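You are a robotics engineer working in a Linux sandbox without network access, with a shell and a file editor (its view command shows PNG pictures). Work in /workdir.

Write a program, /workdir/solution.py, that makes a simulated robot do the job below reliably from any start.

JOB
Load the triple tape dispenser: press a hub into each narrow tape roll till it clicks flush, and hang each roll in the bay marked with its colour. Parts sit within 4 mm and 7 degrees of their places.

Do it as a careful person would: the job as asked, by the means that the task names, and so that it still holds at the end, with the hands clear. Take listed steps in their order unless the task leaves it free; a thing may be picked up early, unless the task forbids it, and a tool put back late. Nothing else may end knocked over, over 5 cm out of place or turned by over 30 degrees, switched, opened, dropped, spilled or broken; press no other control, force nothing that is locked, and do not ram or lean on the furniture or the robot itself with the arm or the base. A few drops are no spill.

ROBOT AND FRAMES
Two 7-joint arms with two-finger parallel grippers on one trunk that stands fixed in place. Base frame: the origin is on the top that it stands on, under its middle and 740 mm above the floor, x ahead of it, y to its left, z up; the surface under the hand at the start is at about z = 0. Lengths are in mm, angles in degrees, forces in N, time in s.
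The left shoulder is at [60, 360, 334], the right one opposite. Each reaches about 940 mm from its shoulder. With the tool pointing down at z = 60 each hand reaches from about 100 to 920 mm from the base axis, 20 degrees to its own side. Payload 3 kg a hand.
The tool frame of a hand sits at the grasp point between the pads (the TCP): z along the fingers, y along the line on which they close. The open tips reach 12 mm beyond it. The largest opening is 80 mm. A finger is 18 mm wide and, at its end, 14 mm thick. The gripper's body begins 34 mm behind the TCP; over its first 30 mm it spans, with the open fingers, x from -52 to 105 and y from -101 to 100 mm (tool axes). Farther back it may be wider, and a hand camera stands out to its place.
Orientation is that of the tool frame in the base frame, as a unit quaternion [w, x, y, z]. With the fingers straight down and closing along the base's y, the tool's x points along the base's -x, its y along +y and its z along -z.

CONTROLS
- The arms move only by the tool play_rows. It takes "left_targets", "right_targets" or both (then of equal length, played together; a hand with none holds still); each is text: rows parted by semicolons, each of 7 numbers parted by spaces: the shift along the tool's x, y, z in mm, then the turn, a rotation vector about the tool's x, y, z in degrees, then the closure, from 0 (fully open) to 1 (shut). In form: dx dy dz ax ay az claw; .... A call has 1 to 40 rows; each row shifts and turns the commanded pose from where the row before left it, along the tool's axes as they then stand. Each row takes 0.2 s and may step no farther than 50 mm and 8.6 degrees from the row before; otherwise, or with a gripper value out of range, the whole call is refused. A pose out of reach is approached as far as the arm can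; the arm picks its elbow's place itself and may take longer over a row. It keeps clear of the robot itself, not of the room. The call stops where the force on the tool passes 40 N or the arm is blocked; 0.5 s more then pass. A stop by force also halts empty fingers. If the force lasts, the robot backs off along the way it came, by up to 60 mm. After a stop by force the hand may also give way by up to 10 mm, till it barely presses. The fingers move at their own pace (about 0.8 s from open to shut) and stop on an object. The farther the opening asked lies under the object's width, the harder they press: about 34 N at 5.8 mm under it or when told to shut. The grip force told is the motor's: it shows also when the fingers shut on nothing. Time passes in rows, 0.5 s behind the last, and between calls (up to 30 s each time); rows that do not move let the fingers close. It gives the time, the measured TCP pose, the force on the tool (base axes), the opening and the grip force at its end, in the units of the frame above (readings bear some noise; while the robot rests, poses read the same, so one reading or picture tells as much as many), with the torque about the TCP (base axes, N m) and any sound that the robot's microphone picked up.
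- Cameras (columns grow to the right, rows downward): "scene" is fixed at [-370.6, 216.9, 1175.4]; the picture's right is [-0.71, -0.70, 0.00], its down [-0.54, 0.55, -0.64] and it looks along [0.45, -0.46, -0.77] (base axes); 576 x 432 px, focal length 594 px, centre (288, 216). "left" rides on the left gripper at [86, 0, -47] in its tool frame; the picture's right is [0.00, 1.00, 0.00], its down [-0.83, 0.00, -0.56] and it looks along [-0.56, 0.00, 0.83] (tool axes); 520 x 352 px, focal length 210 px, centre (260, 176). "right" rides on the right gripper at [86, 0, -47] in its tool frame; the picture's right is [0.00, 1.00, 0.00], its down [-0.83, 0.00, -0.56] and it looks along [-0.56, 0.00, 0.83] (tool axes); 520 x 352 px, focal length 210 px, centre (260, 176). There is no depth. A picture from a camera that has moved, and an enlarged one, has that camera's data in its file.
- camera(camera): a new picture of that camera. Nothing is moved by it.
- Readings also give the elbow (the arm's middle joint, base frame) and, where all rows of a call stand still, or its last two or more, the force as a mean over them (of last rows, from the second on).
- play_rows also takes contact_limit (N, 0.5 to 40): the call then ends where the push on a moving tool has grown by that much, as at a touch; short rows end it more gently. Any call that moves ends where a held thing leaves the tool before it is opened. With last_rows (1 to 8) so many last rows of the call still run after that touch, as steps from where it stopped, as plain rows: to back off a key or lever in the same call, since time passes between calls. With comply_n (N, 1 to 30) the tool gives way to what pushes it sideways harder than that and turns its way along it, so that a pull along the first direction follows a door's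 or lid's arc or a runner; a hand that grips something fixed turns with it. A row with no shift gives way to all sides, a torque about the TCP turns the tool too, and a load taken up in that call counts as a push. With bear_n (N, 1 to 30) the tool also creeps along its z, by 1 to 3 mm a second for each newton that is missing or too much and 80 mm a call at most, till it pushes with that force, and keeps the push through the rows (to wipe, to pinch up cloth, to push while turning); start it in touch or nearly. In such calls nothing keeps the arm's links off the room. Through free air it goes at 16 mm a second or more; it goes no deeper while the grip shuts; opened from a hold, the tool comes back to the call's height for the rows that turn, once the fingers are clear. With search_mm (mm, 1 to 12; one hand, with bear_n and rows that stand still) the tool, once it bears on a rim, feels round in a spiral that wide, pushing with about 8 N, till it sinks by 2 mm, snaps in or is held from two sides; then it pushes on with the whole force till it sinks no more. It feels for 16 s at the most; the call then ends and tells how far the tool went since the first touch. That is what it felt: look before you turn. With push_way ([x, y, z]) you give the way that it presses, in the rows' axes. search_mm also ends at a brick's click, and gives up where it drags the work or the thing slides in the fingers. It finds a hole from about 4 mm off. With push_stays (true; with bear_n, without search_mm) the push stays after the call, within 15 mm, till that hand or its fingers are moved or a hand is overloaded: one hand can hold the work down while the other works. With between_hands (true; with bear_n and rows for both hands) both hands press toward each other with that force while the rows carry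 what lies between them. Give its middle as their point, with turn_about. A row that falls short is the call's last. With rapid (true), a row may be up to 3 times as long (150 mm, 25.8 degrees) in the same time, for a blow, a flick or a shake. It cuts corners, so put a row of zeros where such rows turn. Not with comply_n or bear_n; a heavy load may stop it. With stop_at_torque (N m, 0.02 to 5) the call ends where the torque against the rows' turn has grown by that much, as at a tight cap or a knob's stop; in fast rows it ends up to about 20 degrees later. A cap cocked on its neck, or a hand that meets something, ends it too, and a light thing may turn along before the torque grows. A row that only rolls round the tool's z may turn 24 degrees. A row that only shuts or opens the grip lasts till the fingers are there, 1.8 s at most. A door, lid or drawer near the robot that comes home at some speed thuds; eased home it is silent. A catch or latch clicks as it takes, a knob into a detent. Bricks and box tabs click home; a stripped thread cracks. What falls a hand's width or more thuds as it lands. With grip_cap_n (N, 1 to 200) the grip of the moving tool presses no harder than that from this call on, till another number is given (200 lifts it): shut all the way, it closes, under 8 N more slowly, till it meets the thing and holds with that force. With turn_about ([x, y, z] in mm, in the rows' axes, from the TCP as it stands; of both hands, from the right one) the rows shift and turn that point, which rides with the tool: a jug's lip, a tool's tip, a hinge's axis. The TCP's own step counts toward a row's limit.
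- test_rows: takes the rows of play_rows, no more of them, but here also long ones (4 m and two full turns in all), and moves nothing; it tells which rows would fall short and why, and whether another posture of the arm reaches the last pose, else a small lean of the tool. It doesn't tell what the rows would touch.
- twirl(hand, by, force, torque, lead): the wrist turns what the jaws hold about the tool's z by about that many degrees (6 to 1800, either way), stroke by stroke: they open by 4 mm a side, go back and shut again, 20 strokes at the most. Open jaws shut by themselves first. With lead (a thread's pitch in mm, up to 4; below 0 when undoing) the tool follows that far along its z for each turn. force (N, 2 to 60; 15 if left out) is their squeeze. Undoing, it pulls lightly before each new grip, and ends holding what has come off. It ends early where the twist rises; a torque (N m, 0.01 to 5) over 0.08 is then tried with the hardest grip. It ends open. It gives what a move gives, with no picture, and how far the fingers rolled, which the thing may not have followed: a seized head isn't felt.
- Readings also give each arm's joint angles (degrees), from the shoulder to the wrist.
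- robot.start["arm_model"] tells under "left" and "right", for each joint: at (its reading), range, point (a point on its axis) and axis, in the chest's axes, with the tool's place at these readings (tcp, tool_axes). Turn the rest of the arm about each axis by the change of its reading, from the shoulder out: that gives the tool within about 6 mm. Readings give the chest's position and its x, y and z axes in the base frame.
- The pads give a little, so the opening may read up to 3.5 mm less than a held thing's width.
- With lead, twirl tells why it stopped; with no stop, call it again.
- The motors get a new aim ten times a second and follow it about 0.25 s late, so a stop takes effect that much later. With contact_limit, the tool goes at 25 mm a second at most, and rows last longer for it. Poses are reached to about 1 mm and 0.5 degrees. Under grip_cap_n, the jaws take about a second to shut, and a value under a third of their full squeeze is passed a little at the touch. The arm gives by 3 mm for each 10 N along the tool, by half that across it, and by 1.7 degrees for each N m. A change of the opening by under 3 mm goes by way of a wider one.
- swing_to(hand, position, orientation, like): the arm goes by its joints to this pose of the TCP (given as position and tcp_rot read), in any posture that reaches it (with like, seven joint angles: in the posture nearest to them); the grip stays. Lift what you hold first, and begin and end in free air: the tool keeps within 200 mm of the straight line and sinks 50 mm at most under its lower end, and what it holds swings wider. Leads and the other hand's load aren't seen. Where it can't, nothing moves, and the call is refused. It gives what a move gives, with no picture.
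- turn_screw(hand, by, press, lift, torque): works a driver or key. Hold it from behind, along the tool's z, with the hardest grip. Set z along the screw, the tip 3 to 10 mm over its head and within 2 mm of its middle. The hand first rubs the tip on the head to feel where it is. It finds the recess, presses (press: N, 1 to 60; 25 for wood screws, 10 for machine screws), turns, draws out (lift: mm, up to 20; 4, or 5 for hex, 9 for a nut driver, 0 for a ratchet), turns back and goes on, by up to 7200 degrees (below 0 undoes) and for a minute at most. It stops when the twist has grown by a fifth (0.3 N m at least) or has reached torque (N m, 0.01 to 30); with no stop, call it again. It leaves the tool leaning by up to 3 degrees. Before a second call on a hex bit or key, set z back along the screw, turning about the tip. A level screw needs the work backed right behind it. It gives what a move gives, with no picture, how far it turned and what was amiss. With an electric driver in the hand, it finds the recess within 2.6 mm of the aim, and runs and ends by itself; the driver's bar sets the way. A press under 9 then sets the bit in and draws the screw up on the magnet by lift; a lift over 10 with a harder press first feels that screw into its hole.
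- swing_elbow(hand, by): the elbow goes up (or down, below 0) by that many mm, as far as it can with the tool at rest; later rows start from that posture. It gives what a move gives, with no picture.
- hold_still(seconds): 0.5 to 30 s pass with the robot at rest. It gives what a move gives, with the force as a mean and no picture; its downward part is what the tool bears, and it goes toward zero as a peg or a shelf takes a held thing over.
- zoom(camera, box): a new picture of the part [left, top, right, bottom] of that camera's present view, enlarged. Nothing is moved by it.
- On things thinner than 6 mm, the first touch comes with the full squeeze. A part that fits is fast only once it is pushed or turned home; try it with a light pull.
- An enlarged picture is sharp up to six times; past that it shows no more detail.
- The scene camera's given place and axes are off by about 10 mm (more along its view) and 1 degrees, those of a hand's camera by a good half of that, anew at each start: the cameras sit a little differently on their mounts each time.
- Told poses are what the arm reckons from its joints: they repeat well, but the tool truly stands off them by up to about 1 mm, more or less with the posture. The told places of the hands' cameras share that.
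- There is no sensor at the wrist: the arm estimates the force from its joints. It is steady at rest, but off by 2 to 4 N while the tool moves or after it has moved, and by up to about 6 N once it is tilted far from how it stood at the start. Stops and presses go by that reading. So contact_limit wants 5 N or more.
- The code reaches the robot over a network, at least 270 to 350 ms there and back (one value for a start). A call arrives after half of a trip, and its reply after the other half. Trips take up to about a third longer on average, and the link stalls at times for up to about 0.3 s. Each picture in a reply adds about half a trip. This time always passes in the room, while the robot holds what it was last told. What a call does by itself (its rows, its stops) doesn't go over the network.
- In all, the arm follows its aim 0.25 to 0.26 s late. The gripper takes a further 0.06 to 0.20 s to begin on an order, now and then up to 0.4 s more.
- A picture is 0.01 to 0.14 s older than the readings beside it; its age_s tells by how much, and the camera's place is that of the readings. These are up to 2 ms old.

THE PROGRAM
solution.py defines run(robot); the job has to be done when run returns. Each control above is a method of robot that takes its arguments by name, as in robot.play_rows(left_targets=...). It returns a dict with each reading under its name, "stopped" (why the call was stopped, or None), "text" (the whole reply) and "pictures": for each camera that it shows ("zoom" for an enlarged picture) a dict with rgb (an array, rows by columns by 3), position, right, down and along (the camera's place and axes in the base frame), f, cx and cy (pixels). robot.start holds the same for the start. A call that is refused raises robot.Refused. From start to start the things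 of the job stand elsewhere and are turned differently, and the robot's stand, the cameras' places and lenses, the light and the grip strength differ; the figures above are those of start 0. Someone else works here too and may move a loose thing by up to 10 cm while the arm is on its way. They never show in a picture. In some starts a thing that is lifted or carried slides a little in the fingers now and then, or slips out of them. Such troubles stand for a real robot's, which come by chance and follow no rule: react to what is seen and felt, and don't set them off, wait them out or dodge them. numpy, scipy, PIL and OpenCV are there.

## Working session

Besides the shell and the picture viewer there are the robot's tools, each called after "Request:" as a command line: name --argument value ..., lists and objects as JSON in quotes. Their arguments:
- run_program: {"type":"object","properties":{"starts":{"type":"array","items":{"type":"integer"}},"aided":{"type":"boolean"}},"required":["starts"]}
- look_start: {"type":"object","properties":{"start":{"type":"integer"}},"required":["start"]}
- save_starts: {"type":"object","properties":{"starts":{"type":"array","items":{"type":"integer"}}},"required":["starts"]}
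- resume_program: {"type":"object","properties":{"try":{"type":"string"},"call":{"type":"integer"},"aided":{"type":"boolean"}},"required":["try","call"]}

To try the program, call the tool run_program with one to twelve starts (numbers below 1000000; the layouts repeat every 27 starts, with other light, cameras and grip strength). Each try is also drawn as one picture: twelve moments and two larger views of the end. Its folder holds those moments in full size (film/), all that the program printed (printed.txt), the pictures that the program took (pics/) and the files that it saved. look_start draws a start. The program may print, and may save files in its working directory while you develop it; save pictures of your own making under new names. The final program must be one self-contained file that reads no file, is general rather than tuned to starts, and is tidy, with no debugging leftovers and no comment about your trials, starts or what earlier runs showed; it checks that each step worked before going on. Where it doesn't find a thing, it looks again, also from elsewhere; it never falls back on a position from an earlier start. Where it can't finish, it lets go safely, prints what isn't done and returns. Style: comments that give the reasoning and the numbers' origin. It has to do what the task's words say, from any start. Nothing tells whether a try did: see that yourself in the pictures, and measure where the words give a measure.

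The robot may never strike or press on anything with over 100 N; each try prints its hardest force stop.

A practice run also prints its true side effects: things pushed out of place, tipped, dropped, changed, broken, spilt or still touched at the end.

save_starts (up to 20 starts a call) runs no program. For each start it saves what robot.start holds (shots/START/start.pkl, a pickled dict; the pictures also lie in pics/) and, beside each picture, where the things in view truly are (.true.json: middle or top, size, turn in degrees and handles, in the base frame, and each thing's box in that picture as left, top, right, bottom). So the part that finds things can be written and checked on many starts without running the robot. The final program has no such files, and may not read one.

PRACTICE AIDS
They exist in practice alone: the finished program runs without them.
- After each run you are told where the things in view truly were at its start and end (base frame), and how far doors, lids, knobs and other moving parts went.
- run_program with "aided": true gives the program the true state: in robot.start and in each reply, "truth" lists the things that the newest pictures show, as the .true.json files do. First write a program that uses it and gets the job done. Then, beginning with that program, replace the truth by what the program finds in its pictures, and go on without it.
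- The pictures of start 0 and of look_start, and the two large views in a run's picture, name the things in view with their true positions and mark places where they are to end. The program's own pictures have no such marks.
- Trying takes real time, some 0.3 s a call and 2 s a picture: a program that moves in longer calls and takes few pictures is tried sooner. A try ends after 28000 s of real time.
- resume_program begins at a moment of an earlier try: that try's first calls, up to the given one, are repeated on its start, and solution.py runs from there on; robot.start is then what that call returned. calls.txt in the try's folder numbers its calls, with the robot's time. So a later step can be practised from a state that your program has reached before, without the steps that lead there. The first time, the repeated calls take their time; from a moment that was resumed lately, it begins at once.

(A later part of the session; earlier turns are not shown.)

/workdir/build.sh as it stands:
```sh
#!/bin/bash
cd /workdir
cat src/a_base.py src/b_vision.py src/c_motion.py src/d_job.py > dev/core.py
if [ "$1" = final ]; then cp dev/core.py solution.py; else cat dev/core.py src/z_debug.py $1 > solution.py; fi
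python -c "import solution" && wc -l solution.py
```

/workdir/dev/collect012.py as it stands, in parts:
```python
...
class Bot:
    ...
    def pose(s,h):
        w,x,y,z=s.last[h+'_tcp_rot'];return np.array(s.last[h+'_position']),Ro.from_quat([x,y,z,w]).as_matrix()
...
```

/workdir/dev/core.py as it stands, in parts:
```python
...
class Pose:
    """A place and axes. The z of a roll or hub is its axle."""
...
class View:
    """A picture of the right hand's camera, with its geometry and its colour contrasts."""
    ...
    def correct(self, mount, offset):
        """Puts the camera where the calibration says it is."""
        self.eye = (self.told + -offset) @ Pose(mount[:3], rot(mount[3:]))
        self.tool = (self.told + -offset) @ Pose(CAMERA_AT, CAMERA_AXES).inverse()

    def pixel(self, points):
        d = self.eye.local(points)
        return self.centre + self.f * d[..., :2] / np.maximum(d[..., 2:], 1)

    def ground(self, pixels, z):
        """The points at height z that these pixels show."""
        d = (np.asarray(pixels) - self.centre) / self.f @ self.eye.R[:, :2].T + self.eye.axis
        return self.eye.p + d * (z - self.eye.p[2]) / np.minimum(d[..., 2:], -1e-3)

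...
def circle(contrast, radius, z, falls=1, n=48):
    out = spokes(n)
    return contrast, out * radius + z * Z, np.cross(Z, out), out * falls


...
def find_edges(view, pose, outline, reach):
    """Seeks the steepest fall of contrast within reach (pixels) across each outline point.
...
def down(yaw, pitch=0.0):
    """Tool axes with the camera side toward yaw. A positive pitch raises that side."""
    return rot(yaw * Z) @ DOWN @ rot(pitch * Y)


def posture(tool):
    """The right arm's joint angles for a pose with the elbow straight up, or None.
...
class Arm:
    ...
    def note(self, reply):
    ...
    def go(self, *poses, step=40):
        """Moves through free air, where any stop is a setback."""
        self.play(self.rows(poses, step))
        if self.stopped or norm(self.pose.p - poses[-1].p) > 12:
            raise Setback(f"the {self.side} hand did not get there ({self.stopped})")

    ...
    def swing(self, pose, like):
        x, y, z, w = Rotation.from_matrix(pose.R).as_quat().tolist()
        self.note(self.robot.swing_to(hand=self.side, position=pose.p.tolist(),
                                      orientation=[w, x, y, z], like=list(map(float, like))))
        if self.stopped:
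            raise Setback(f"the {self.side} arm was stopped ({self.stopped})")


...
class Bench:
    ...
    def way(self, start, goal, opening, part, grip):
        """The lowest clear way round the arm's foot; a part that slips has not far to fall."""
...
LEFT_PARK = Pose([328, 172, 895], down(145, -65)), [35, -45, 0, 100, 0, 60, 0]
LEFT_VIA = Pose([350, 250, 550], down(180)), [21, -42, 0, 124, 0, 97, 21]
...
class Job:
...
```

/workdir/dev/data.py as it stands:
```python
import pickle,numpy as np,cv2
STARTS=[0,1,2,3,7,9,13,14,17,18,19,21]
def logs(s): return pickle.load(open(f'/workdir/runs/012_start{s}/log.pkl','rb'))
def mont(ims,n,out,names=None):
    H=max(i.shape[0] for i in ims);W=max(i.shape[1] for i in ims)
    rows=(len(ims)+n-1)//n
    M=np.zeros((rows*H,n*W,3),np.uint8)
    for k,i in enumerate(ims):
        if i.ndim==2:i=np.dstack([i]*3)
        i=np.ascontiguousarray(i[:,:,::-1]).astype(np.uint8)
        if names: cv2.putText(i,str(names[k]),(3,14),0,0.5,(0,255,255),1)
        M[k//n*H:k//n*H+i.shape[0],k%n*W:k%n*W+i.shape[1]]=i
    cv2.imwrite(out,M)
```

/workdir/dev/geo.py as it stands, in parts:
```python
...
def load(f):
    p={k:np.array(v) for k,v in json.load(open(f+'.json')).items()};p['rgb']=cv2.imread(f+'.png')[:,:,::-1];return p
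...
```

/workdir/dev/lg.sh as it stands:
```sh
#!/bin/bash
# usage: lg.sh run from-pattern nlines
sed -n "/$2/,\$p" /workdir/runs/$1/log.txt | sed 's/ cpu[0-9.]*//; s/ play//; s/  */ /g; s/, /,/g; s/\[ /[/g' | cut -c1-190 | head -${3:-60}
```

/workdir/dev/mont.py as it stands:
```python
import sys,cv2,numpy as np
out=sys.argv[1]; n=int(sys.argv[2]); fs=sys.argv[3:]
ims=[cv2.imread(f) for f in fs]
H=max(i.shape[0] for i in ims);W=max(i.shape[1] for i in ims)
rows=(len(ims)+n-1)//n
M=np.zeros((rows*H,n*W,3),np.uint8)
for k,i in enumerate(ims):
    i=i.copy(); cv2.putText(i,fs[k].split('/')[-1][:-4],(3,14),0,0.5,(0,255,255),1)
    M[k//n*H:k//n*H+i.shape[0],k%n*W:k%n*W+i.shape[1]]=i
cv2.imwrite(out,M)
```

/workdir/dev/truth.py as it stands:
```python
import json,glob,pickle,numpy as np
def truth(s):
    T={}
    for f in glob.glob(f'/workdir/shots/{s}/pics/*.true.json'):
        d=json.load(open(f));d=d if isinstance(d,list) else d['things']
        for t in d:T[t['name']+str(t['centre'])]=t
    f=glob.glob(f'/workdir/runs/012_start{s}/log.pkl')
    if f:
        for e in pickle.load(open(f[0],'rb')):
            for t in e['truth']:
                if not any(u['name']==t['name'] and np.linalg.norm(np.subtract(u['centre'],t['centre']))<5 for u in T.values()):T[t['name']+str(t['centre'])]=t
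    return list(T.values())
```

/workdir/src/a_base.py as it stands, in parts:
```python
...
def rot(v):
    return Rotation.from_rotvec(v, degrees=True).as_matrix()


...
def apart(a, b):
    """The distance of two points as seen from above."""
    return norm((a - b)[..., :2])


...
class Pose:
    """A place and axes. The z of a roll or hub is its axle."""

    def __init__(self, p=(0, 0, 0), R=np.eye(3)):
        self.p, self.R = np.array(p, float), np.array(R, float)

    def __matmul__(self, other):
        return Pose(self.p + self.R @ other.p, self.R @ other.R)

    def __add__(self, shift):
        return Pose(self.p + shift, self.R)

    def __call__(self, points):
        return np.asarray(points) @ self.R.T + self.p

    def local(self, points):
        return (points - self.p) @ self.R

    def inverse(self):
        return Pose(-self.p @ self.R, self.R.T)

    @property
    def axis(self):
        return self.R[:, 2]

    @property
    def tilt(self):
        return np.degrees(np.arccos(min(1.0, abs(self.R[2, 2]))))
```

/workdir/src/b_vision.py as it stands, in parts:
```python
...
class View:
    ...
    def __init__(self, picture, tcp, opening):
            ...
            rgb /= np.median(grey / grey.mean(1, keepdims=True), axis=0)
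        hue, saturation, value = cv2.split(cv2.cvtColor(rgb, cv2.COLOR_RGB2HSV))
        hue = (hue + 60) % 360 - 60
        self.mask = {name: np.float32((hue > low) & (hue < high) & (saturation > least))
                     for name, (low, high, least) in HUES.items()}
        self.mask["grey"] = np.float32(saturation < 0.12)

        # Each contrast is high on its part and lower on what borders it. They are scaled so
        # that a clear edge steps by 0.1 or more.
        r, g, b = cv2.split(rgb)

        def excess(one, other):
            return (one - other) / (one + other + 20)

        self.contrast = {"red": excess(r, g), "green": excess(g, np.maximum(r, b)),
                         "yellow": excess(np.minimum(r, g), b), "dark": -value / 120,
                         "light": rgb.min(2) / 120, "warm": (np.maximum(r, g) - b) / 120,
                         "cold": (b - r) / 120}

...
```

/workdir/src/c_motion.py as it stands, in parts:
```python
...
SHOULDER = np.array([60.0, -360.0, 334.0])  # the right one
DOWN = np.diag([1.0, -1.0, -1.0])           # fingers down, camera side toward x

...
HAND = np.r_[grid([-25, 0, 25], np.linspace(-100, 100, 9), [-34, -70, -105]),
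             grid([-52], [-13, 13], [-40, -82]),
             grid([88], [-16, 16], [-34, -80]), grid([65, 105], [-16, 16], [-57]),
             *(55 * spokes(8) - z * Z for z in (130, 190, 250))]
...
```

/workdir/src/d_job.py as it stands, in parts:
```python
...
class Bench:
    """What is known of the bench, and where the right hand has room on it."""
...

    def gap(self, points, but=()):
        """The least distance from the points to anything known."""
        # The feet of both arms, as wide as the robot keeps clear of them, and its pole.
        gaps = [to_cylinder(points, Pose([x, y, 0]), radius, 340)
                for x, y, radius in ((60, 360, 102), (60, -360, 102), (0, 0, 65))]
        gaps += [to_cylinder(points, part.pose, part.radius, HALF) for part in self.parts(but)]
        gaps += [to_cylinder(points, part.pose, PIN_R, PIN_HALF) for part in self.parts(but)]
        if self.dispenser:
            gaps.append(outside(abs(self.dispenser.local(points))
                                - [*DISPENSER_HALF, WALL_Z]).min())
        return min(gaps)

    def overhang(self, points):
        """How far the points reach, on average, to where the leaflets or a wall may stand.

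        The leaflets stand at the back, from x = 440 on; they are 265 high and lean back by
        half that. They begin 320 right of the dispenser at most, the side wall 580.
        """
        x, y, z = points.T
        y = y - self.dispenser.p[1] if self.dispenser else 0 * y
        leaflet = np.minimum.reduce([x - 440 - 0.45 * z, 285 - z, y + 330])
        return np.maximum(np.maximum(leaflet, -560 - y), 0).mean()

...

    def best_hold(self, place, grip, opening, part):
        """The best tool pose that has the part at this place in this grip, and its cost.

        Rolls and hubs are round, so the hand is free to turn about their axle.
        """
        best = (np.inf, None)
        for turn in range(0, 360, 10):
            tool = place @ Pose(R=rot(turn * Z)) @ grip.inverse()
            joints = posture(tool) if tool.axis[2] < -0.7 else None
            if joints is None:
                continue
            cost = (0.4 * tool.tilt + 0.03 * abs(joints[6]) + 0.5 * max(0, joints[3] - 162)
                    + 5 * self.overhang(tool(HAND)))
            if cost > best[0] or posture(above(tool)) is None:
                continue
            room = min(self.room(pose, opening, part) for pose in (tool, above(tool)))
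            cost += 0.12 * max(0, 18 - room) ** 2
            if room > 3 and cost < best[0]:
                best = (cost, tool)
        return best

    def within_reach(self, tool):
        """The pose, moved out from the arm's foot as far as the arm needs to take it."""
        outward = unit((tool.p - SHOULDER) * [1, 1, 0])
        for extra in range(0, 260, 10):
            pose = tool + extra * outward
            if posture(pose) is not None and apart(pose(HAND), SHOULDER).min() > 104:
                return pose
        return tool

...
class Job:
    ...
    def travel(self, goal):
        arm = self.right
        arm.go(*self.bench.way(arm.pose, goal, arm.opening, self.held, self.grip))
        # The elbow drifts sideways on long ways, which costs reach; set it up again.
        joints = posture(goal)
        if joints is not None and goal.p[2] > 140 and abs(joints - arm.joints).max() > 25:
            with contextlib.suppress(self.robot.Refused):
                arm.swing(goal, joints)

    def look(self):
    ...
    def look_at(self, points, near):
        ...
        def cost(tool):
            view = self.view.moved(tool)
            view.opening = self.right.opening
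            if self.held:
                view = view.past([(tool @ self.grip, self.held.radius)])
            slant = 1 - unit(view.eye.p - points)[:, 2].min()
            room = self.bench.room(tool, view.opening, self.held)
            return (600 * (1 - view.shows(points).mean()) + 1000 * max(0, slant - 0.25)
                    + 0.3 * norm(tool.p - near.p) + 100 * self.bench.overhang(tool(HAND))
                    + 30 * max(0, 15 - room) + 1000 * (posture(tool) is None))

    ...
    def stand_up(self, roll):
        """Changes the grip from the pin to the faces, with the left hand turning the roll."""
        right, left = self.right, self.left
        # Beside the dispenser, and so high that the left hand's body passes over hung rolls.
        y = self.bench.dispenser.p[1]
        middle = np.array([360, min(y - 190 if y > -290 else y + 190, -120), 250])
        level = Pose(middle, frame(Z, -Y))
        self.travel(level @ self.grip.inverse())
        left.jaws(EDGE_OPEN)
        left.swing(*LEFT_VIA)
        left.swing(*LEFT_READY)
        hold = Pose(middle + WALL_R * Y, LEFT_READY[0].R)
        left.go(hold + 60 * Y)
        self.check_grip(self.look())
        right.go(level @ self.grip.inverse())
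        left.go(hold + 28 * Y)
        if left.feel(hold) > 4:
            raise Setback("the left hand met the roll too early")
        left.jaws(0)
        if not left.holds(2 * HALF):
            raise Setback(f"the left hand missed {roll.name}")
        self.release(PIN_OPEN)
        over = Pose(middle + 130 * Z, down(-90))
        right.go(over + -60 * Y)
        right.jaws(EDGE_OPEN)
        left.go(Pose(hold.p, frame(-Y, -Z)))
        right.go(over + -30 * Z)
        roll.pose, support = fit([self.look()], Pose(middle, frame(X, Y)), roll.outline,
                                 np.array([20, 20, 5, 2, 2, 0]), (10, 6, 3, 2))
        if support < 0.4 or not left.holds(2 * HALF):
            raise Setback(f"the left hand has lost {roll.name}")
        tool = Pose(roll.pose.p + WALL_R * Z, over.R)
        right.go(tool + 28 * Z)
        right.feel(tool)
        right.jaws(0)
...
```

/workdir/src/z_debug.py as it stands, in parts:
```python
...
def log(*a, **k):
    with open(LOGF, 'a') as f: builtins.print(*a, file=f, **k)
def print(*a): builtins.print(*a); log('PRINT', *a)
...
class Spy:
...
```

```bash
cd /workdir && python - <<'E'
p='src/b_vision.py';s=open(p).read()
s=s.replace('''        # that a clear edge steps by 0.1 or more.
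''','''        # that a clear edge steps by 0.1 or more. Glare makes the yellow tape as pale as the
        # wood, so its contrast is a plain difference, which added white leaves as it is.
''')
s=s.replace('''"yellow": excess(np.minimum(r, g), b), "dark": -value / 120,
                         "light": rgb.min(2) / 120, "warm": (np.maximum(r, g) - b) / 120,
                         "cold": (b - r) / 120}''','''"yellow": (np.minimum(r, g) - 0.3 * r - 0.7 * b) / 80,
                         "dark": -value / 120, "light": rgb.min(2) / 120,
                         "warm": (np.maximum(r, g) - b) / 120, "cold": (b - r) / 120}''')
open(p,'w').write(s)
E
python dev/t_det.py | grep -v 'board\|^   '; ./build.sh
```

```text
false hub 0 3 [ 457.25 -189.82   30.8 ]
false hub 0 6 [ 439.78 -187.84   39.11]
roll err 2 0 green [ 1.22 -7.08 -8.06] 7 8
roll err 2 5 red [ 8.85 -9.48 -7.05] 2 0
false hub 3 6 [150.58 226.96  38.6 ]
roll 0 near 16 [ -0.17  -0.12   0.78   1.16 218.7    0.  ] [0.4  0.69 0.53 0.95 9.03 0.  ]
roll 0 far 59 [  0.49  -1.08  -0.18   1.09 366.56   0.  ] [ 1.32  1.8   1.59  1.06 65.8   0.  ]
roll 1 near 12 [ -0.04  -0.18   0.52   0.33 215.53   1.  ] [0.5  0.56 0.54 0.78 5.51 0.  ]
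roll 1 far 37 [ -0.72  -1.57  -0.9   -0.35 421.3    1.  ] [ 1.18  1.69  1.66  0.6  85.15  0.  ]
roll 2 near 13 [  0.05   0.02   0.07   0.78 217.51   2.  ] [0.61 0.47 0.61 0.7  6.88 0.  ]
roll 2 far 49 [ -1.69  -0.83  -2.01   0.57 388.09   2.  ] [ 1.73  1.48  1.5   1.42 66.77  0.  ]
hub near 57 [  0.14   0.34  -1.     1.58 220.37] [ 0.8   1.04  1.79  1.23 12.29]
hub far 116 [ -0.74   1.73  -4.01   1.09 405.62] [ 2.05  2.48  2.81  1.36 88.65]
0.3405559704853938
1324 solution.py
```

Request:
run_program --starts '[2]' --aided true

```text
start 2: the program ran to its end; ended at 276 s after 143 calls; force stops 0; side effects: reel red is still touched; reel hub is still touched; picture: runs/016_start2/film.png
truly, at the start (base frame, mm): triple tape dispenser middle [268.0, 19.0, 46.0], turned -87.0 degrees; narrow red tape roll middle [465.0, -282.0, 24.0], turned 6.0 degrees; narrow green tape roll middle [330.0, -408.0, 20.0], turned -56.0 degrees; narrow yellow tape roll middle [288.0, -182.0, 24.0], turned -162.0 degrees; tape hub middle [257.0, 318.0, 24.0], turned 78.0 degrees; tape hub middle [337.0, 245.0, 24.0], turned 78.0 degrees; tape hub middle [234.0, 212.0, 24.0], turned 78.0 degrees; tape loading leaflet middle [614.0, 30.0, 133.0], turned -90.0 degrees; steel roller middle [300.0, 413.0, 23.0], turned 90.0 degrees; tape roll board middle [357.0, -243.0, 6.0], turned -82.0 degrees; hub board middle [292.0, 255.0, 6.0], turned -102.0 degrees; steel roller middle [300.0, 475.0, 23.0], turned 90.0 degrees; roller board middle [300.0, 475.0, 7.0], turned -90.0 degrees; rubber roller middle [300.0, 537.0, 23.0], turned 90.0 degrees
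truly, at the end (base frame, mm): triple tape dispenser middle [268.0, 19.0, 46.0], turned -87.0 degrees; narrow red tape roll middle [360.0, -171.0, 249.0], turned 66.0 degrees; narrow green tape roll middle [308.0, -321.0, 24.0], turned -66.0 degrees; narrow yellow tape roll middle [288.0, -182.0, 24.0], turned -163.0 degrees; tape hub middle [308.0, -321.0, 24.0], turned 38.0 degrees; tape hub middle [360.0, -171.0, 249.0], turned 98.0 degrees; tape hub middle [288.0, -182.0, 24.0], turned 37.0 degrees; tape roll board middle [357.0, -243.0, 6.0], turned -82.0 degrees; tape loading leaflet middle [614.0, 30.0, 133.0], turned -90.0 degrees
CRASH Setback('the right hand did not get there (stopped in row 3 (right hand): the arm was blocked (forearm on something outside); the commanded pose is now the measured one)')
```

```bash
cd /workdir && dev/lg.sh 016_start2 '^> stand_up' 170
```

```text
> stand_up red[417.4 -234. 24. ]t0.0
 131 go r t255.1 [359.6,-170.3,266.9] F [-1,-2,0] op 9.2 q [55,-32,-23,158,-15,53,-46] 
 132 jaws l t256.6 [328.0,171.8,894.5] F [-1,0,-2] op 49.9 q [34,-45,0,100,1,60,-1] 
 133 stand_up swin l t258.5 [350.3,250.2,549.6] F [0,-1,1] op 49.9 q [20,-42,1,124,1,97,20] 
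 134 stand_up swin l t262.2 [350.3,30.3,319.5] F [-1,1,1] op 49.9 q [19,-18,7,162,113,77,-57] 
 135 go l t263.7 [359.5,-64.8,250.2] F [-2,0,1] op 49.9 q [25,4,14,150,125,74,-70] 
 136 camera
 TRUE narrow red tape roll [360.0,-171.0,249.0] 65.0 0
 TRUE tape hub [360.0,-171.0,249.0] 97.0 0
> check_grip V
 fit check_grip 1 outline [P[359.8 -170.1 249. ]t0.8,0.84]
< check_grip = None grip P[-0.2 -0. 17.7]t0.7
 137 go r t265.4 [360.1,-170.6,267.2] F [-2,0,-1] op 9.2 q [55,-32,-24,158,-15,53,-47] 
 138 go l t266.4 [360.4,-96.0,249.5] F [-2,0,0] op 49.9 q [27,7,16,146,129,71,-71] 
 139 feel l t268.5 [359.6,-124.6,250.4] F [-1,0,1] op 49.9 q [28,10,18,142,132,68,-71] 
 140 jaws l t270.0 [359.6,-124.6,250.3] F [-1,1,1] op 23.8 q [28,10,18,142,132,68,-71] 
 141 jaws r t271.4 [361.0,-170.6,267.6] F [-1,0,0] op 28.2 q [55,-32,-24,158,-15,53,-47] 
 142 go r t272.9 [360.5,-170.6,317.7] F [0,-2,0] op 28.2 q [56,-37,-23,153,-14,62,-46] 
 143 go r t275.3 [356.3,-194.1,340.0] F [-1,-1,1] op 28.2 q [50,-40,-18,152,-13,68,-50] ['the right forearm leant on something,up to 148 N','hardest press of base,trunk or arm so far: 138 N'
 TB run:1322 try: _run(spy)
 TB run:1251 if not job.step():
 TB step:1236 self.stand_up(roll)
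 TB stand_up:1147 right.go(over + -60 * Y)
 TB go:607 raise Setback(f"the {self.side} hand did not get there ({self.stopped})")
PRINT CRASH Setback('the right hand did not get there (stopped in row 3 (right hand): the arm was blocked (forearm on something outside); the commanded pose is now the measured one)')
```

View /workdir/runs/016_start2/film.png

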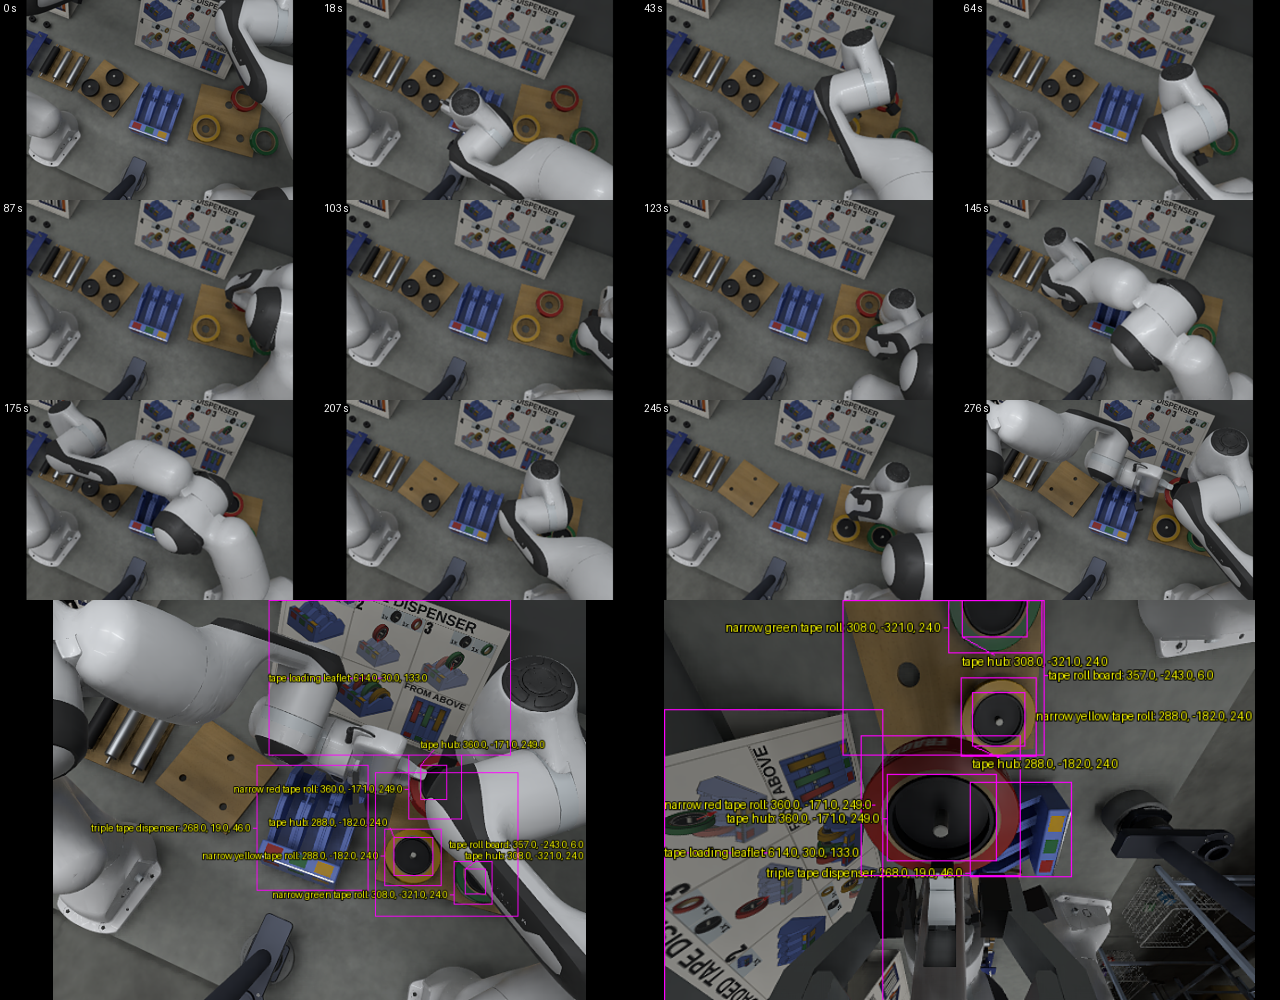

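```bash
cd /workdir && cat dev/kin.py | head -60; python - <<'E'
import pickle,numpy as np
R=pickle.load(open('runs/016_start2/rec.pkl','rb'))
print(R[-1][2]['text'])
E=[(i,r['right_elbow'],r['right_joint angles']) for i,(n,k,r) in enumerate(R) if 'right_elbow' in r]
for e in sorted(E,key=lambda e:e[1][1])[:8]:print(e)
print(R[0][2]['arm_model']['right'])
E
```

```text
LIM=np.array([[-164,164],[-99,99],[-164,164],[6,174],[-164,164],[-33,179],[-209,119]],float)
SH={'left':np.array([60,360,334.]),'right':np.array([60,-360,334.])}
SG={'left':np.array([-1,1,-1,1,-1,1,-1.]),'right':np.ones(7)}
def Rz(a):c,s=np.cos(a),np.sin(a);return np.array([[c,-s,0],[s,c,0],[0,0,1]])
def Ry(a):c,s=np.cos(a),np.sin(a);return np.array([[c,0,s],[0,1,0],[-s,0,c]])
UP=np.array([82.5,0,316]);FO=np.array([-82.5,0,384]);HA=np.array([-88,0,207.])
def fk(h,q):
    a=np.radians(q)*SG[h]
    R3=Rz(a[0])@Ry(a[1])@Rz(a[2]);E=SH[h]+R3@UP;R4=R3@Ry(a[3]);W=E+R4@FO;R6=R4@Rz(a[4])@Ry(a[5])
    return W+R6@HA,R6@Rz(a[6]),E,W
def ik(h,P,R,step=4):
    out=[];l1=np.linalg.norm(UP);l2=np.linalg.norm(FO)
    for q7 in np.arange(-208,119,step):
        a7=np.radians(q7)*SG[h][6];R6=R@Rz(-a7);v=np.asarray(P)-R6@HA-SH[h]
        c=(v@v-l1*l1-l2*l2)/(2*l1*l2)
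        if abs(c)>1:continue
        a4=np.arccos(c)+np.arctan2(82.5,316)+np.arctan2(82.5,384)
        v4=Ry(-a4)@UP+FO;v6=R6.T@v;m=np.hypot(v6[0],v6[2])
        if abs(v4[2])>m:continue
        for s in(1,-1):
            a6=np.arctan2(-v6[0],v6[2])+s*np.arccos(v4[2]/m);v5=Ry(a6)@v6
            a5=np.arctan2(v4[1],v4[0])-np.arctan2(v5[1],v5[0])
            R3=R6@Ry(-a6)@Rz(-a5)@Ry(-a4)
            for t in(1,-1):
                a2=t*np.arccos(R3[2,2]);a1=np.arctan2(t*R3[1,2],t*R3[0,2]);a3=np.arctan2(t*R3[2,1],-t*R3[2,0])
                q=np.degrees([a1,a2,a3,a4,a5,a6,a7])*SG[h];q[:6]=(q[:6]+180)%360-180
                if (q>LIM[:,0]).all() and (q<LIM[:,1]).all():out.append(q)
    return np.array(out).reshape(-1,7)
def margin(q): return np.minimum(q-LIM[:,0],LIM[:,1]-q).min(-1)
def best(h,P,R):
    Q=ik(h,P,R,2)
    if not len(Q):return None
    c=-np.minimum(margin(Q),15)+0.05*np.abs(Q[:,2])
    return Q[np.argmin(c)]
def polar(r,al,z,q7,pitch):
    a=np.radians(al)
    return np.array([60+r*np.cos(a),-360+r*np.sin(a),z]),down(al+180-q7)@rot([0,pitch,0])
def unpolar(P,R,q7near):
    al=np.degrees(np.arctan2(P[1]+360,P[0]-60));psi=np.degrees(np.arctan2(R[0,1],-R[1,1]))
    q7=al+180-psi;q7=(q7-q7near+180)%360-180+q7near
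    return np.array([np.hypot(P[1]+360,P[0]-60),al,P[2],q7,np.degrees(np.arcsin(R[2,0]))])
def go(b,c):
    c0=unpolar(*b.pose('right'),b.last['right_joint angles'][6]);c=np.array(c,float)
    n=int(max(abs(c-c0)[[1,3]])/30)+1
    return b.play('right',b.rows('right',[polar(*(c0+(c-c0)*(i+1)/n)) for i in range(n)]))
def canon(h,P,R):
    Q=ik(h,P,R,1);c=[]
    for q in Q:
        _,_,E,W=fk(h,q);w=W-SH[h];az=np.degrees(np.arctan2(w[1],w[0]))*SG[h][0]
        c.append(abs(q[2])+abs(q[0]-az)+0.5*abs(q[4])+5*max(0,5-margin(q)))
    return Q[np.argmin(c)] if len(Q) else None
def sw(b,h,P,R):
    q=canon(h,P,R);print('   want',None if q is None else np.round(q).astype(int).tolist())
    t=time.time()
    try:b.swing(h,P,R,q);return True
    except b.r.Refused as e:print('REFUSED',e);return False
def test(b,h,way):
    rows=b.rows(h,way,step=30,ang=8)
    print('TEST',len(rows),b.r.test_rows(**{h+'_targets':';'.join(' '.join('%.3f'%v for v in r) for r in rows)})['text'])
time: 275.3
left_position: [359.1, -124.8, 249.8]
left_tcp_rot: [-0.001, -0.004, 0.709, -0.705]
left_contact_force: [-1.6, 0.8, 1.1]
left_torque: [0.09, 0.04, 0.09]
left_opening: 23.8
left_grasp_force: 25.0
left_joint angles: [28.6, 9.7, 17.5, 142.3, 131.6, 67.7, -70.9]
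left_elbow: [162.9, 275.1, 632.0]
right_position: [356.3, -194.1, 340.0]
right_tcp_rot: [0.009, 0.715, -0.699, 0.003]
right_contact_force: [-0.7, -1.3, 1.3]
right_torque: [0.19, -0.11, -0.2]
right_opening: 28.2
right_grasp_force: 0.1
right_joint angles: [50.0, -39.8, -18.4, 152.2, -13.2, 67.7, -50.3]
right_elbow: [-10.9, -485.0, 627.0]
right joints allow a turn about the tool's z of: [220.0, -200.0]
the right forearm leant on something, up to 148 N
chest position: [-0.1, -0.0, 334.1]
chest axes: [[1.0, 0.0, 0.0], [0.0, 1.0, 0.0], [0.0, 0.0, 1.0]]
hardest press of base, trunk or arm so far: 138 N
stops so far: 1
stopped in row 3 (right hand): the arm was blocked (forearm on something outside); the commanded pose is now the measured one
(27, [-41.0, -496.1, 613.0], [51.5, -45.9, -4.2, 158.3, -1.6, 97.4, 2.5])
(143, [-10.9, -485.0, 627.0], [50.0, -39.8, -18.4, 152.2, -13.2, 67.7, -50.3])
(142, [15.1, -482.9, 633.0], [56.0, -36.6, -22.8, 153.1, -14.1, 62.0, -46.2])
(137, [29.1, -465.0, 641.9], [55.4, -32.1, -24.2, 157.8, -14.7, 52.9, -46.7])
(138, [29.2, -463.9, 641.9], [55.4, -32.0, -24.2, 157.7, -14.6, 52.9, -46.7])
(139, [29.2, -463.9, 641.9], [55.4, -32.0, -24.2, 157.7, -14.7, 52.9, -46.7])
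(140, [29.2, -463.9, 641.9], [55.4, -32.0, -24.2, 157.7, -14.7, 52.9, -46.7])
(141, [29.2, -463.9, 641.9], [55.4, -32.0, -24.2, 157.7, -14.6, 52.9, -46.7])
{'at': [17.26, -11.02, 5.72, 124.82, 1.18, 66.13, 22.41], 'range': [[-164.0, 164.0], [-99.0, 99.0], [-164.0, 164.0], [6.0, 174.0], [-164.0, 164.0], [-33.0, 179.0], [-209.0, 119.0]], 'point': [[60.0, -360.0, 0.0], [60.0, -360.0, 0.0], [2.3, -377.9, 310.2], [76.8, -346.2, 325.9], [431.7, -198.1, 246.1], [431.7, -198.1, 246.1], [513.1, -164.6, 139.1]], 'axis': [[0.0, 0.0, 1.0], [-0.2967, 0.955, 0.0], [-0.1826, -0.0567, 0.9816], [-0.3886, 0.9212, -0.0191], [0.8457, 0.3484, -0.4043], [-0.381, 0.9246, -0.0002], [0.0004, 0.0, -1.0]], 'slides': [False, False, False, False, False, False, False], 'tcp': [513.2, -164.6, 39.1], 'tool_axes': [[-1.0, 0.0003, -0.0004], [0.0003, 1.0, 0.0], [0.0004, 0.0, -1.0]]}
```

```bash
cd /workdir && ls runs/016_start2/pics | head -30 | tr '\n' ' '; python dev/mont.py /tmp/a.png 2 $(ls runs/016_start2/pics/*_right.png | sed -n '1p;3p;8p;11p')
```

```text
000_left.json 000_left.png 000_right.json 000_right.png 000_scene.json 000_scene.png 007_right.json 007_right.png 010_right.json 010_right.png 014_right.json 014_right.png 016_right.json 016_right.png 019_right.json 019_right.png 023_right.json 023_right.png 027_right.json 027_right.png 031_right.json 031_right.png 034_right.json 034_right.png 037_right.json 037_right.png 040_right.json 040_right.png 044_right.json 044_right.png 
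```

View /tmp/a.png

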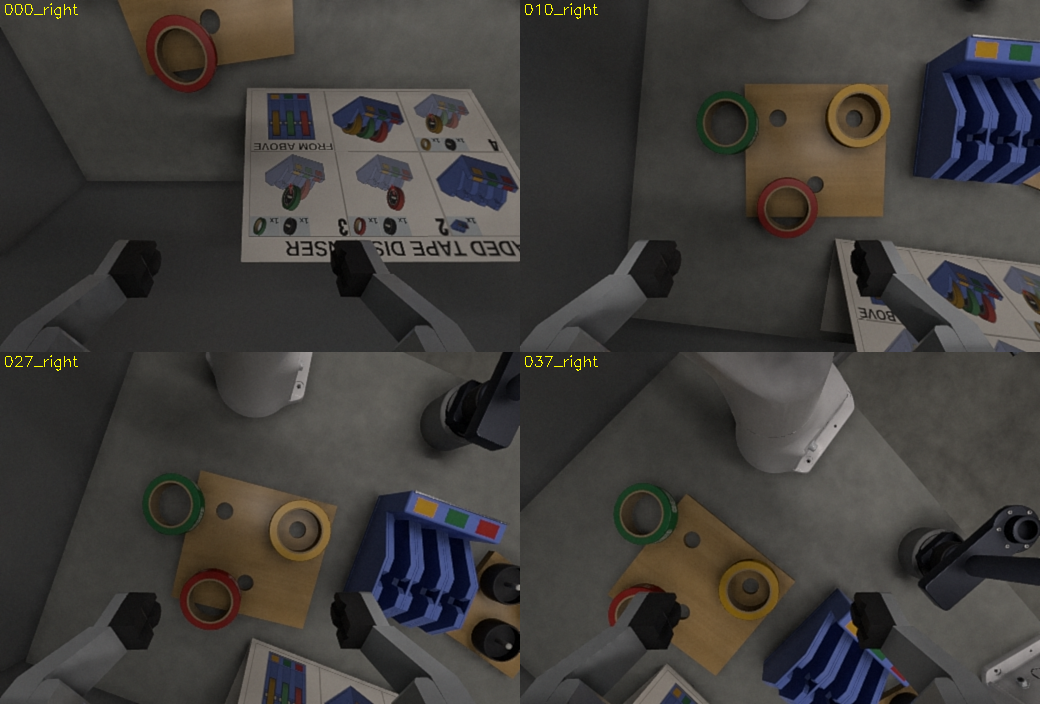

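```bash
cd /workdir && cat > dev/rp.py <<'E'
"""helpers to look at a recorded run"""
import sys,pickle,re;sys.path.insert(0,'/workdir/dev')
from core import *
from data import mont
np.set_printoptions(precision=1,suppress=True,linewidth=200)
def load(run):
    R=pickle.load(open(f'/workdir/runs/{run}/rec.pkl','rb'));L=open(f'/workdir/runs/{run}/log.txt').read()
    m=re.findall(r'CAL \[(.*?)\] \[(.*?)\]',L);cal=(np.array(eval(m[-1][0])),np.array(m[-1][1].split(),float)) if m else (np.zeros(6),np.zeros(3))
    def view(i):
        r=[r for n,k,r in R[:i+1] if isinstance(r,dict) and 'right_position' in r][-1];w,x,y,z=r['right_tcp_rot']
        v=View(R[i][2]['pictures']['right'],Pose(r['right_position'],Rotation.from_quat([x,y,z,w]).as_matrix()),r['right_opening']);v.correct(*cal);v.raw=R[i][2]['pictures']['right']['rgb'];v.truth=R[i][2].get('truth');return v
    return R,view
def draw(v,pose,outline,k=2,w=110):
    c=v.pixel(pose.p);M=np.array([[k,0,w*k-k*c[0]],[0,k,w*k-k*c[1]]]);im=cv2.warpAffine(v.raw,M,(int(2*w*k),int(2*w*k)),flags=cv2.INTER_CUBIC)
    im=np.clip((im/255)**0.7*300,0,255).astype(np.uint8)
    pts,pix,n,f=find_edges(v,pose,outline,2.5)
    for u in v.pixel(pose(pts)):cv2.circle(im,tuple(np.round(M@[*u,1]).astype(int)),1,(255,255,0),-1)
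    for u in pix[f]:cv2.circle(im,tuple(np.round(M@[*u,1]).astype(int)),1,(0,255,255),-1)
    return im
if __name__=='__main__':
    R,view=load(sys.argv[1]);I=list(map(int,sys.argv[2:]));mont([np.clip((view(i).raw/255)**.75*290,0,255) for i in I],min(len(I),2 if len(I)<5 else 3),'/tmp/a.png',I)
E
python - <<'E'
import sys;sys.path.insert(0,'dev')
from rp import *
from truth import truth
R,view=load('016_start2');v=view(8)
print(v.ground([[645-520,5],[632-520,235]],0))
print(sorted((t['centre'][1],t['centre'][0],s) for s in range(27) for t in truth(s) if 'disp' in t['name']))
E
cat > /tmp/x.py <<'E'
def run(robot):
    spy=Spy(robot);job=Job(spy);a=job.right
    def se():
        r=spy.swing_elbow(hand='right',by=150);a.note(r);log(r['right_elbow'],posture(a.pose))
    for arm in (job.left, job.right): arm.go(arm.pose + max(0, 340 - arm.pose.p[2]) * Z)
    job.left.go(LEFT_VIA[0]);job.left.swing(*LEFT_PARK)
    for p,yaw,pitch in (((336,246,176),240,0),((400,-171,267),-90,0),((420,-500,120),170,0),((420,-500,120),300,0),((330,-400,110),200,10),((330,-40,320),230,30),((230,-470,110),150,30)):
        a.go(*job.bench.way(a.pose,Pose(p,down(yaw,pitch)),80,None,None));log(spy.rec[-1][2]['right_elbow']);se()
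E
./build.sh /tmp/x.py
```

```text
[[ 139.4 -585.2    0. ]
 [ 565.9 -571.7    0. ]]
[(-431.0, 312.0, 21), (-376.0, 289.0, 16), (-373.0, 359.0, 15), (-370.0, 291.0, 22), (-369.0, 322.0, 0), (-352.0, 326.0, 4), (-351.0, 282.0, 7), (-351.0, 296.0, 23), (-329.0, 310.0, 9), (-322.0, 291.0, 24), (-314.0, 308.0, 11), (-275.0, 333.0, 17), (-265.0, 296.0, 10), (-188.0, 288.0, 13), (-153.0, 266.0, 1), (-64.0, 278.0, 12), (-56.0, 304.0, 14), (19.0, 268.0, 2), (28.0, 355.0, 5), (30.0, 197.0, 3), (30.0, 309.0, 6), (32.0, 318.0, 25), (33.0, 323.0, 26), (34.0, 208.0, 18), (42.0, 333.0, 8), (49.0, 328.0, 20), (78.0, 346.0, 19)]
1332 solution.py
```

Request:
run_program --starts '[5]' --aided true

```text
start 5: the program crashed; ended at 26 s after 11 calls; force stops 1, the hardest at 40 N; side effects: none; picture: runs/017_start5/film.png
truly, at the start (base frame, mm): triple tape dispenser middle [355.0, 28.0, 46.0], turned -96.0 degrees; narrow red tape roll middle [426.0, -323.0, 24.0], turned 5.0 degrees; narrow green tape roll middle [250.0, -377.0, 20.0], turned 43.0 degrees; narrow yellow tape roll middle [268.0, -149.0, 24.0], turned -178.0 degrees; tape hub middle [257.0, 323.0, 24.0], turned 76.0 degrees; tape hub middle [335.0, 248.0, 24.0], turned 76.0 degrees; tape hub middle [231.0, 219.0, 24.0], turned 76.0 degrees; tape loading leaflet middle [598.0, -29.0, 133.0], turned -88.0 degrees; hub board middle [289.0, 259.0, 6.0], turned -104.0 degrees; steel roller middle [300.0, 413.0, 23.0], turned 90.0 degrees; steel roller middle [300.0, 475.0, 23.0], turned 90.0 degrees; tape roll board middle [318.0, -227.0, 6.0], turned -98.0 degrees; roller board middle [300.0, 475.0, 7.0], turned -90.0 degrees
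truly, at the end (base frame, mm): triple tape dispenser middle [355.0, 28.0, 46.0], turned -96.0 degrees; narrow red tape roll middle [426.0, -323.0, 24.0], turned 5.0 degrees; narrow green tape roll middle [250.0, -377.0, 20.0], turned 43.0 degrees; narrow yellow tape roll middle [268.0, -149.0, 24.0], turned -178.0 degrees; tape hub middle [257.0, 323.0, 24.0], turned 76.0 degrees; tape hub middle [335.0, 248.0, 24.0], turned 76.0 degrees; tape hub middle [231.0, 219.0, 24.0], turned 76.0 degrees; tape roll board middle [318.0, -227.0, 6.0], turned -98.0 degrees
Traceback (most recent call last):
  File "solution.py", line 1332, in run
    a.go(*job.bench.way(a.pose,Pose(p,down(yaw,pitch)),80,None,None));log(spy.rec[-1][2]['right_elbow']);se()
    ~~~~^^^^^^^^^^^^^^^^^^^^^^^^^^^^^^^^^^^^^^^^^^^^^^^^^^^^^^^^^^^^^
  File "solution.py", line 607, in go
    raise Setback(f"the {self.side} hand did not get there ({self.stopped})")
<run_path>.Setback: the right hand did not get there (stopped in row 3 (right hand): the force on the tool passed its limit at 40 N (the readings are from after the stop); the commanded pose is now the measured one)
```

```bash
cd /workdir && dev/lg.sh 017_start5 'go' 170
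```

```text
 1 go l t1.0 [472.7,238.3,339.9] F [-1,0,1] op 80.0 q [6,-21,10,139,4,61,13] 
 2 go r t2.1 [552.7,-89.7,345.1] F [1,1,0] op 80.0 q [23,2,6,114,0,64,29] 
 3 go l t4.5 [349.9,250.3,549.8] F [-2,-1,1] op 80.0 q [8,-42,8,124,5,98,14] 
 4 run swin l t6.6 [327.5,172.5,895.2] F [-3,1,-1] op 80.0 q [34,-45,0,100,1,60,-1] 
 5 go r t10.3 [335.6,245.4,176.4] F [1,0,0] op 80.0 q [46,32,22,100,-15,51,15] 
[198.1,-170.9,561.0]
 6 run swin r t11.5 [335.4,245.4,176.4] F [2,0,0] op 80.0 q [46,32,22,100,-15,51,15] 
[198.1,-170.9,561.0] [65.5 30. 0. 99.8 -0.1 50.2 6. ]
 7 go r t15.6 [402.1,-170.3,267.6] F [1,2,0] op 80.0 q [20,-23,9,152,4,50,-65] 
[11.0,-364.1,657.0]
 8 run swin r t16.9 [402.3,-170.1,267.5] F [1,2,1] op 80.0 q [20,-23,9,152,4,50,-64] 
[12.0,-363.8,657.1] [29.1 -22.4 0. 152.3 -0.2 50. -61. ]
 9 go r t22.7 [421.0,-499.1,118.9] F [3,7,0] op 80.0 q [-14,-1,-8,159,-1,22,-10] 
[133.0,-388.9,651.0]
 10 run swin r t23.9 [420.9,-499.2,118.7] F [3,7,1] op 80.0 q [-14,-1,-8,159,-1,22,-10] 
[133.0,-388.9,651.0] [-21.2 -0.7 -0. 158.9 -1.6 21.6 -10. ]
 11 go r t25.4 [419.9,-499.9,117.6] F [-2,3,1] op 80.0 q [-14,-1,-8,159,-2,21,-16] ['stops so far: 1,the hardest at 40 N','stopped in row 3 (right hand): the force on the tool passed its lim
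```

```bash
cd /workdir && python - <<'E'
import sys;sys.path.insert(0,'dev')
from truth import truth
import numpy as np
rows=[]
for s in range(27):
    T=truth(s);d=[t['centre'] for t in T if 'disp' in t['name']][0]
    r=[t['centre'] for t in T if 'roller board' in t['name']]
    rl=min([t['centre'][1] for t in T if 'narrow' in t['name']],default=np.nan)
    rows.append((d[1],s,d[0],r[0][:2] if r else None,(r[0][1]-1075-d[1]) if r else None,rl-(r[0][1]-1075) if r else None))
for r in sorted(rows):print(r)
E
```

```text
(-431.0, 21, 312.0, [250.0, 25.0], -619.0, 255.0)
(-376.0, 16, 289.0, [300.0, 75.0], -624.0, 247.0)
(-373.0, 15, 359.0, [300.0, 75.0], -627.0, 280.0)
(-370.0, 22, 291.0, [300.0, 75.0], -630.0, 206.0)
(-369.0, 0, 322.0, [300.0, 75.0], -631.0, 257.0)
(-352.0, 4, 326.0, [300.0, 75.0], -648.0, 239.0)
(-351.0, 7, 282.0, [300.0, 75.0], -649.0, 268.0)
(-351.0, 23, 296.0, [300.0, 75.0], -649.0, 275.0)
(-329.0, 9, 310.0, [250.0, 125.0], -621.0, 222.0)
(-322.0, 24, 291.0, None, None, None)
(-314.0, 11, 308.0, None, None, None)
(-275.0, 17, 333.0, [300.0, 175.0], -625.0, 205.0)
(-265.0, 10, 296.0, [300.0, 175.0], -635.0, 209.0)
(-188.0, 13, 288.0, [300.0, 275.0], -612.0, 213.0)
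(-153.0, 1, 266.0, [300.0, 275.0], -647.0, 212.0)
(-64.0, 12, 278.0, None, None, None)
(-56.0, 14, 304.0, [300.0, 375.0], -644.0, 310.0)
(19.0, 2, 268.0, [300.0, 475.0], -619.0, 192.0)
(28.0, 5, 355.0, [300.0, 475.0], -628.0, 223.0)
(30.0, 3, 197.0, [300.0, 475.0], -630.0, 214.0)
(30.0, 6, 309.0, [300.0, 475.0], -630.0, 225.0)
(32.0, 25, 318.0, [300.0, 475.0], -632.0, 295.0)
(33.0, 26, 323.0, [300.0, 475.0], -633.0, 259.0)
(34.0, 18, 208.0, [300.0, 475.0], -634.0, 195.0)
(42.0, 8, 333.0, None, None, None)
(49.0, 20, 328.0, [300.0, 475.0], -649.0, 233.0)
(78.0, 19, 346.0, [300.0, 525.0], -628.0, 307.0)
```

```bash
cd /workdir && python - <<'E'
p='src/d_job.py';s=open(p).read()
s=s.replace('''    def gap(self, points, but=()):
''','''    @property
    def wall(self):
        """The y of the side wall at its nearest: the work place ends 610 right of the dispenser."""
        return self.dispenser.p[1] - 605 if self.dispenser else -540.0

    def gap(self, points, but=()):
''')
s=s.replace('''        return min(gaps)
''','''        return min(*gaps, points[:, 1].min() - self.wall)
''')
s=s.replace('''to where the leaflets or a wall may stand.

        The leaflets stand at the back, from x = 440 on; they are 265 high and lean back by
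        half that. They begin 320 right of the dispenser at most, the side wall 580.''','''to where the leaflets may stand.

        They stand at the back, from x = 440 on and to 330 right of the dispenser; they are
        265 high and lean back by half that.''')
s=s.replace("return np.maximum(np.maximum(leaflet, -560 - y), 0).mean()","return np.maximum(leaflet, 0).mean()")
s=s.replace('''    def best_hold(''','''    def elbow_room(self, tool):
        """The elbow's distance to the side wall; it swings out behind when the hand comes close.

        Its housing reaches 120, and on the way it may have drifted sideways by 25 degrees.
        """
        joints = posture(tool)
        if joints is None:
            return -np.inf
        elbow = SHOULDER + rot((joints[0] + 25) * Z) @ rot(joints[1] * Y) @ rot(-25 * Z) @ UPPER_ARM
        return elbow[1] - 120 - self.wall

    def best_hold(''')
s=s.replace("if posture(pose) is not None and apart(pose(HAND)","if self.elbow_room(pose) > 0 and apart(pose(HAND)")
s=s.replace('''        arm.go(*self.bench.way(arm.pose, goal, arm.opening, self.held, self.grip))
        # The elbow drifts sideways on long ways, which costs reach; set it up again.
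        joints = posture(goal)
        if joints is not None and goal.p[2] > 140 and abs(joints - arm.joints).max() > 25:
            with contextlib.suppress(self.robot.Refused):
                arm.swing(goal, joints)
''','''        leg = []
        for pose in self.bench.way(arm.pose, goal, arm.opening, self.held, self.grip):
            leg.append(pose)
            # The elbow drifts sideways on the way, which costs reach and brings it nearer to
            # the wall. Where there is air under the hand, it is set upright again.
            tight = self.bench.elbow_room(pose) < 35
            if pose is goal or (tight and pose.p[2] > 140 and len(leg) > 4):
                arm.go(*leg)
                leg, joints = [], posture(pose)
                drift = 0 if joints is None else abs(joints - arm.joints).max()
                if pose.p[2] > 140 and drift > (15 if tight else 22):
                    with contextlib.suppress(self.robot.Refused):
                        arm.swing(pose, joints)
''')
s=s.replace("+ 1000 * (posture(tool) is None))","+ 1000 * (self.bench.elbow_room(tool) < 0))")
s=s.replace("middle = np.array([360, min(","middle = np.array([410, min(")
s=s.replace('''        over = Pose(middle + 130 * Z, down(-90))
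        right.go(over + -60 * Y)
''','''        over = Pose(middle + 100 * Z, down(-90))
        right.go(over + -60 * Y)
''')
s=s.replace("right.go(over + -30 * Z)","right.go(over)")
open(p,'w').write(s)
p='src/c_motion.py';s=open(p).read()
s=s.replace('''DOWN = np''','''UPPER_ARM = np.array([82.5, 0.0, 316.0])
DOWN = np''',1)
open(p,'w').write(s)
E
./build.sh; python - <<'E'
import sys;sys.path.insert(0,'/workdir/dev')
from rp import *
for Dy in (78,49,19,-56):
    b=Bench();b.dispenser=Pose([300,Dy,0])
    for x in (390,410,430):
      for y in (min(Dy-190,-120),Dy-290):
        print(Dy,x,y,[(round(b.elbow_room(p)),posture(p)[:2]) for p in (Pose([x,y,267],down(-90)),Pose([x,y-60,350],down(-90)),Pose([x,y,350],down(-90)))])
E
```

```text
1348 solution.py
78 390 -120 [(1, array([ 36. , -19.2])), (-55, array([ 28.5, -31.5])), (-29, array([ 36. , -25.3]))]
78 390 -212 [(-39, array([ 24.2, -28.2])), (-68, array([ 14.9, -38.4])), (-64, array([ 24.2, -34.3]))]
78 410 -120 [(15, array([ 34.6, -16.3])), (-40, array([ 27.3, -28. ])), (-14, array([ 34.6, -22.2]))]
78 410 -212 [(-23, array([ 22.9, -24.5])), (-54, array([ 14.1, -34.5])), (-48, array([ 22.9, -30.6]))]
78 430 -120 [(28, array([ 33. , -13.3])), (-24, array([ 25.9, -24.6])), (0, array([ 33. , -19.2]))]
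78 430 -212 [(-9, array([ 21.7, -21. ])), (-40, array([ 13.5, -30.6])), (-33, array([ 21.7, -27.1]))]
49 390 -141 [(19, array([ 33.4, -21.5])), (-32, array([ 25.6, -33.4])), (-10, array([ 33.4, -27.5]))]
49 390 -241 [(-16, array([ 19.8, -30.5])), (-36, array([ 10.2, -39.8])), (-39, array([ 19.8, -36.5]))]
49 410 -141 [(33, array([ 32. , -18.3])), (-17, array([ 24.6, -29.8])), (5, array([ 32. , -24.4]))]
49 410 -241 [(-1, array([ 18.7, -26.6])), (-23, array([  9.4, -35.7])), (-24, array([ 18.7, -32.7]))]
49 430 -141 [(47, array([ 30.5, -15.3])), (-2, array([ 23.3, -26.3])), (19, array([ 30.5, -21.2]))]
49 430 -241 [(14, array([ 17.8, -22.9])), (-10, array([  9.1, -31.7])), (-9, array([ 17.8, -29. ]))]
19 390 -171 [(35, array([ 29.7, -24.5])), (-8, array([ 21.5, -35.8])), (7, array([ 29.7, -30.6]))]
19 390 -271 [(11, array([ 15.1, -32.4])), (1, array([  5. , -40.6])), (-9, array([ 15.1, -38.4]))]
19 410 -171 [(50, array([ 28.5, -21.1])), (7, array([ 20.3, -32. ])), (23, array([ 28.5, -27.2]))]
19 410 -271 [(26, array([ 14.4, -28.3])), (13, array([  4.6, -36.4])), (5, array([ 14.4, -34.4]))]
19 430 -171 [(64, array([ 27.1, -17.9])), (22, array([ 19.3, -28.3])), (38, array([ 27.1, -23.9]))]
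19 430 -271 [(40, array([ 13.4, -24.4])), (23, array([  4.6, -32.4])), (19, array([ 13.4, -30.5]))]
-56 390 -246 [(88, array([ 19.1, -30.8])), (70, array([  9.4, -40. ])), (66, array([ 19.1, -36.9]))]
-56 390 -346 [(95, array([  2.6, -35. ])), (105, array([ -7.9, -40.2])), (81, array([  2.6, -40.8]))]
-56 410 -246 [(103, array([ 18.1, -26.9])), (83, array([  8.7, -35.8])), (81, array([ 18.1, -33. ]))]
-56 410 -346 [(106, array([  2.4, -30.6])), (110, array([ -7.6, -36.1])), (91, array([  2.4, -36.6]))]
-56 430 -246 [(118, array([ 17.2, -23.1])), (95, array([  8.4, -31.8])), (95, array([ 17.2, -29.3]))]
-56 430 -346 [(116, array([  2.2, -26.5])), (116, array([ -7.1, -32.1])), (101, array([  2.2, -32.6]))]
```

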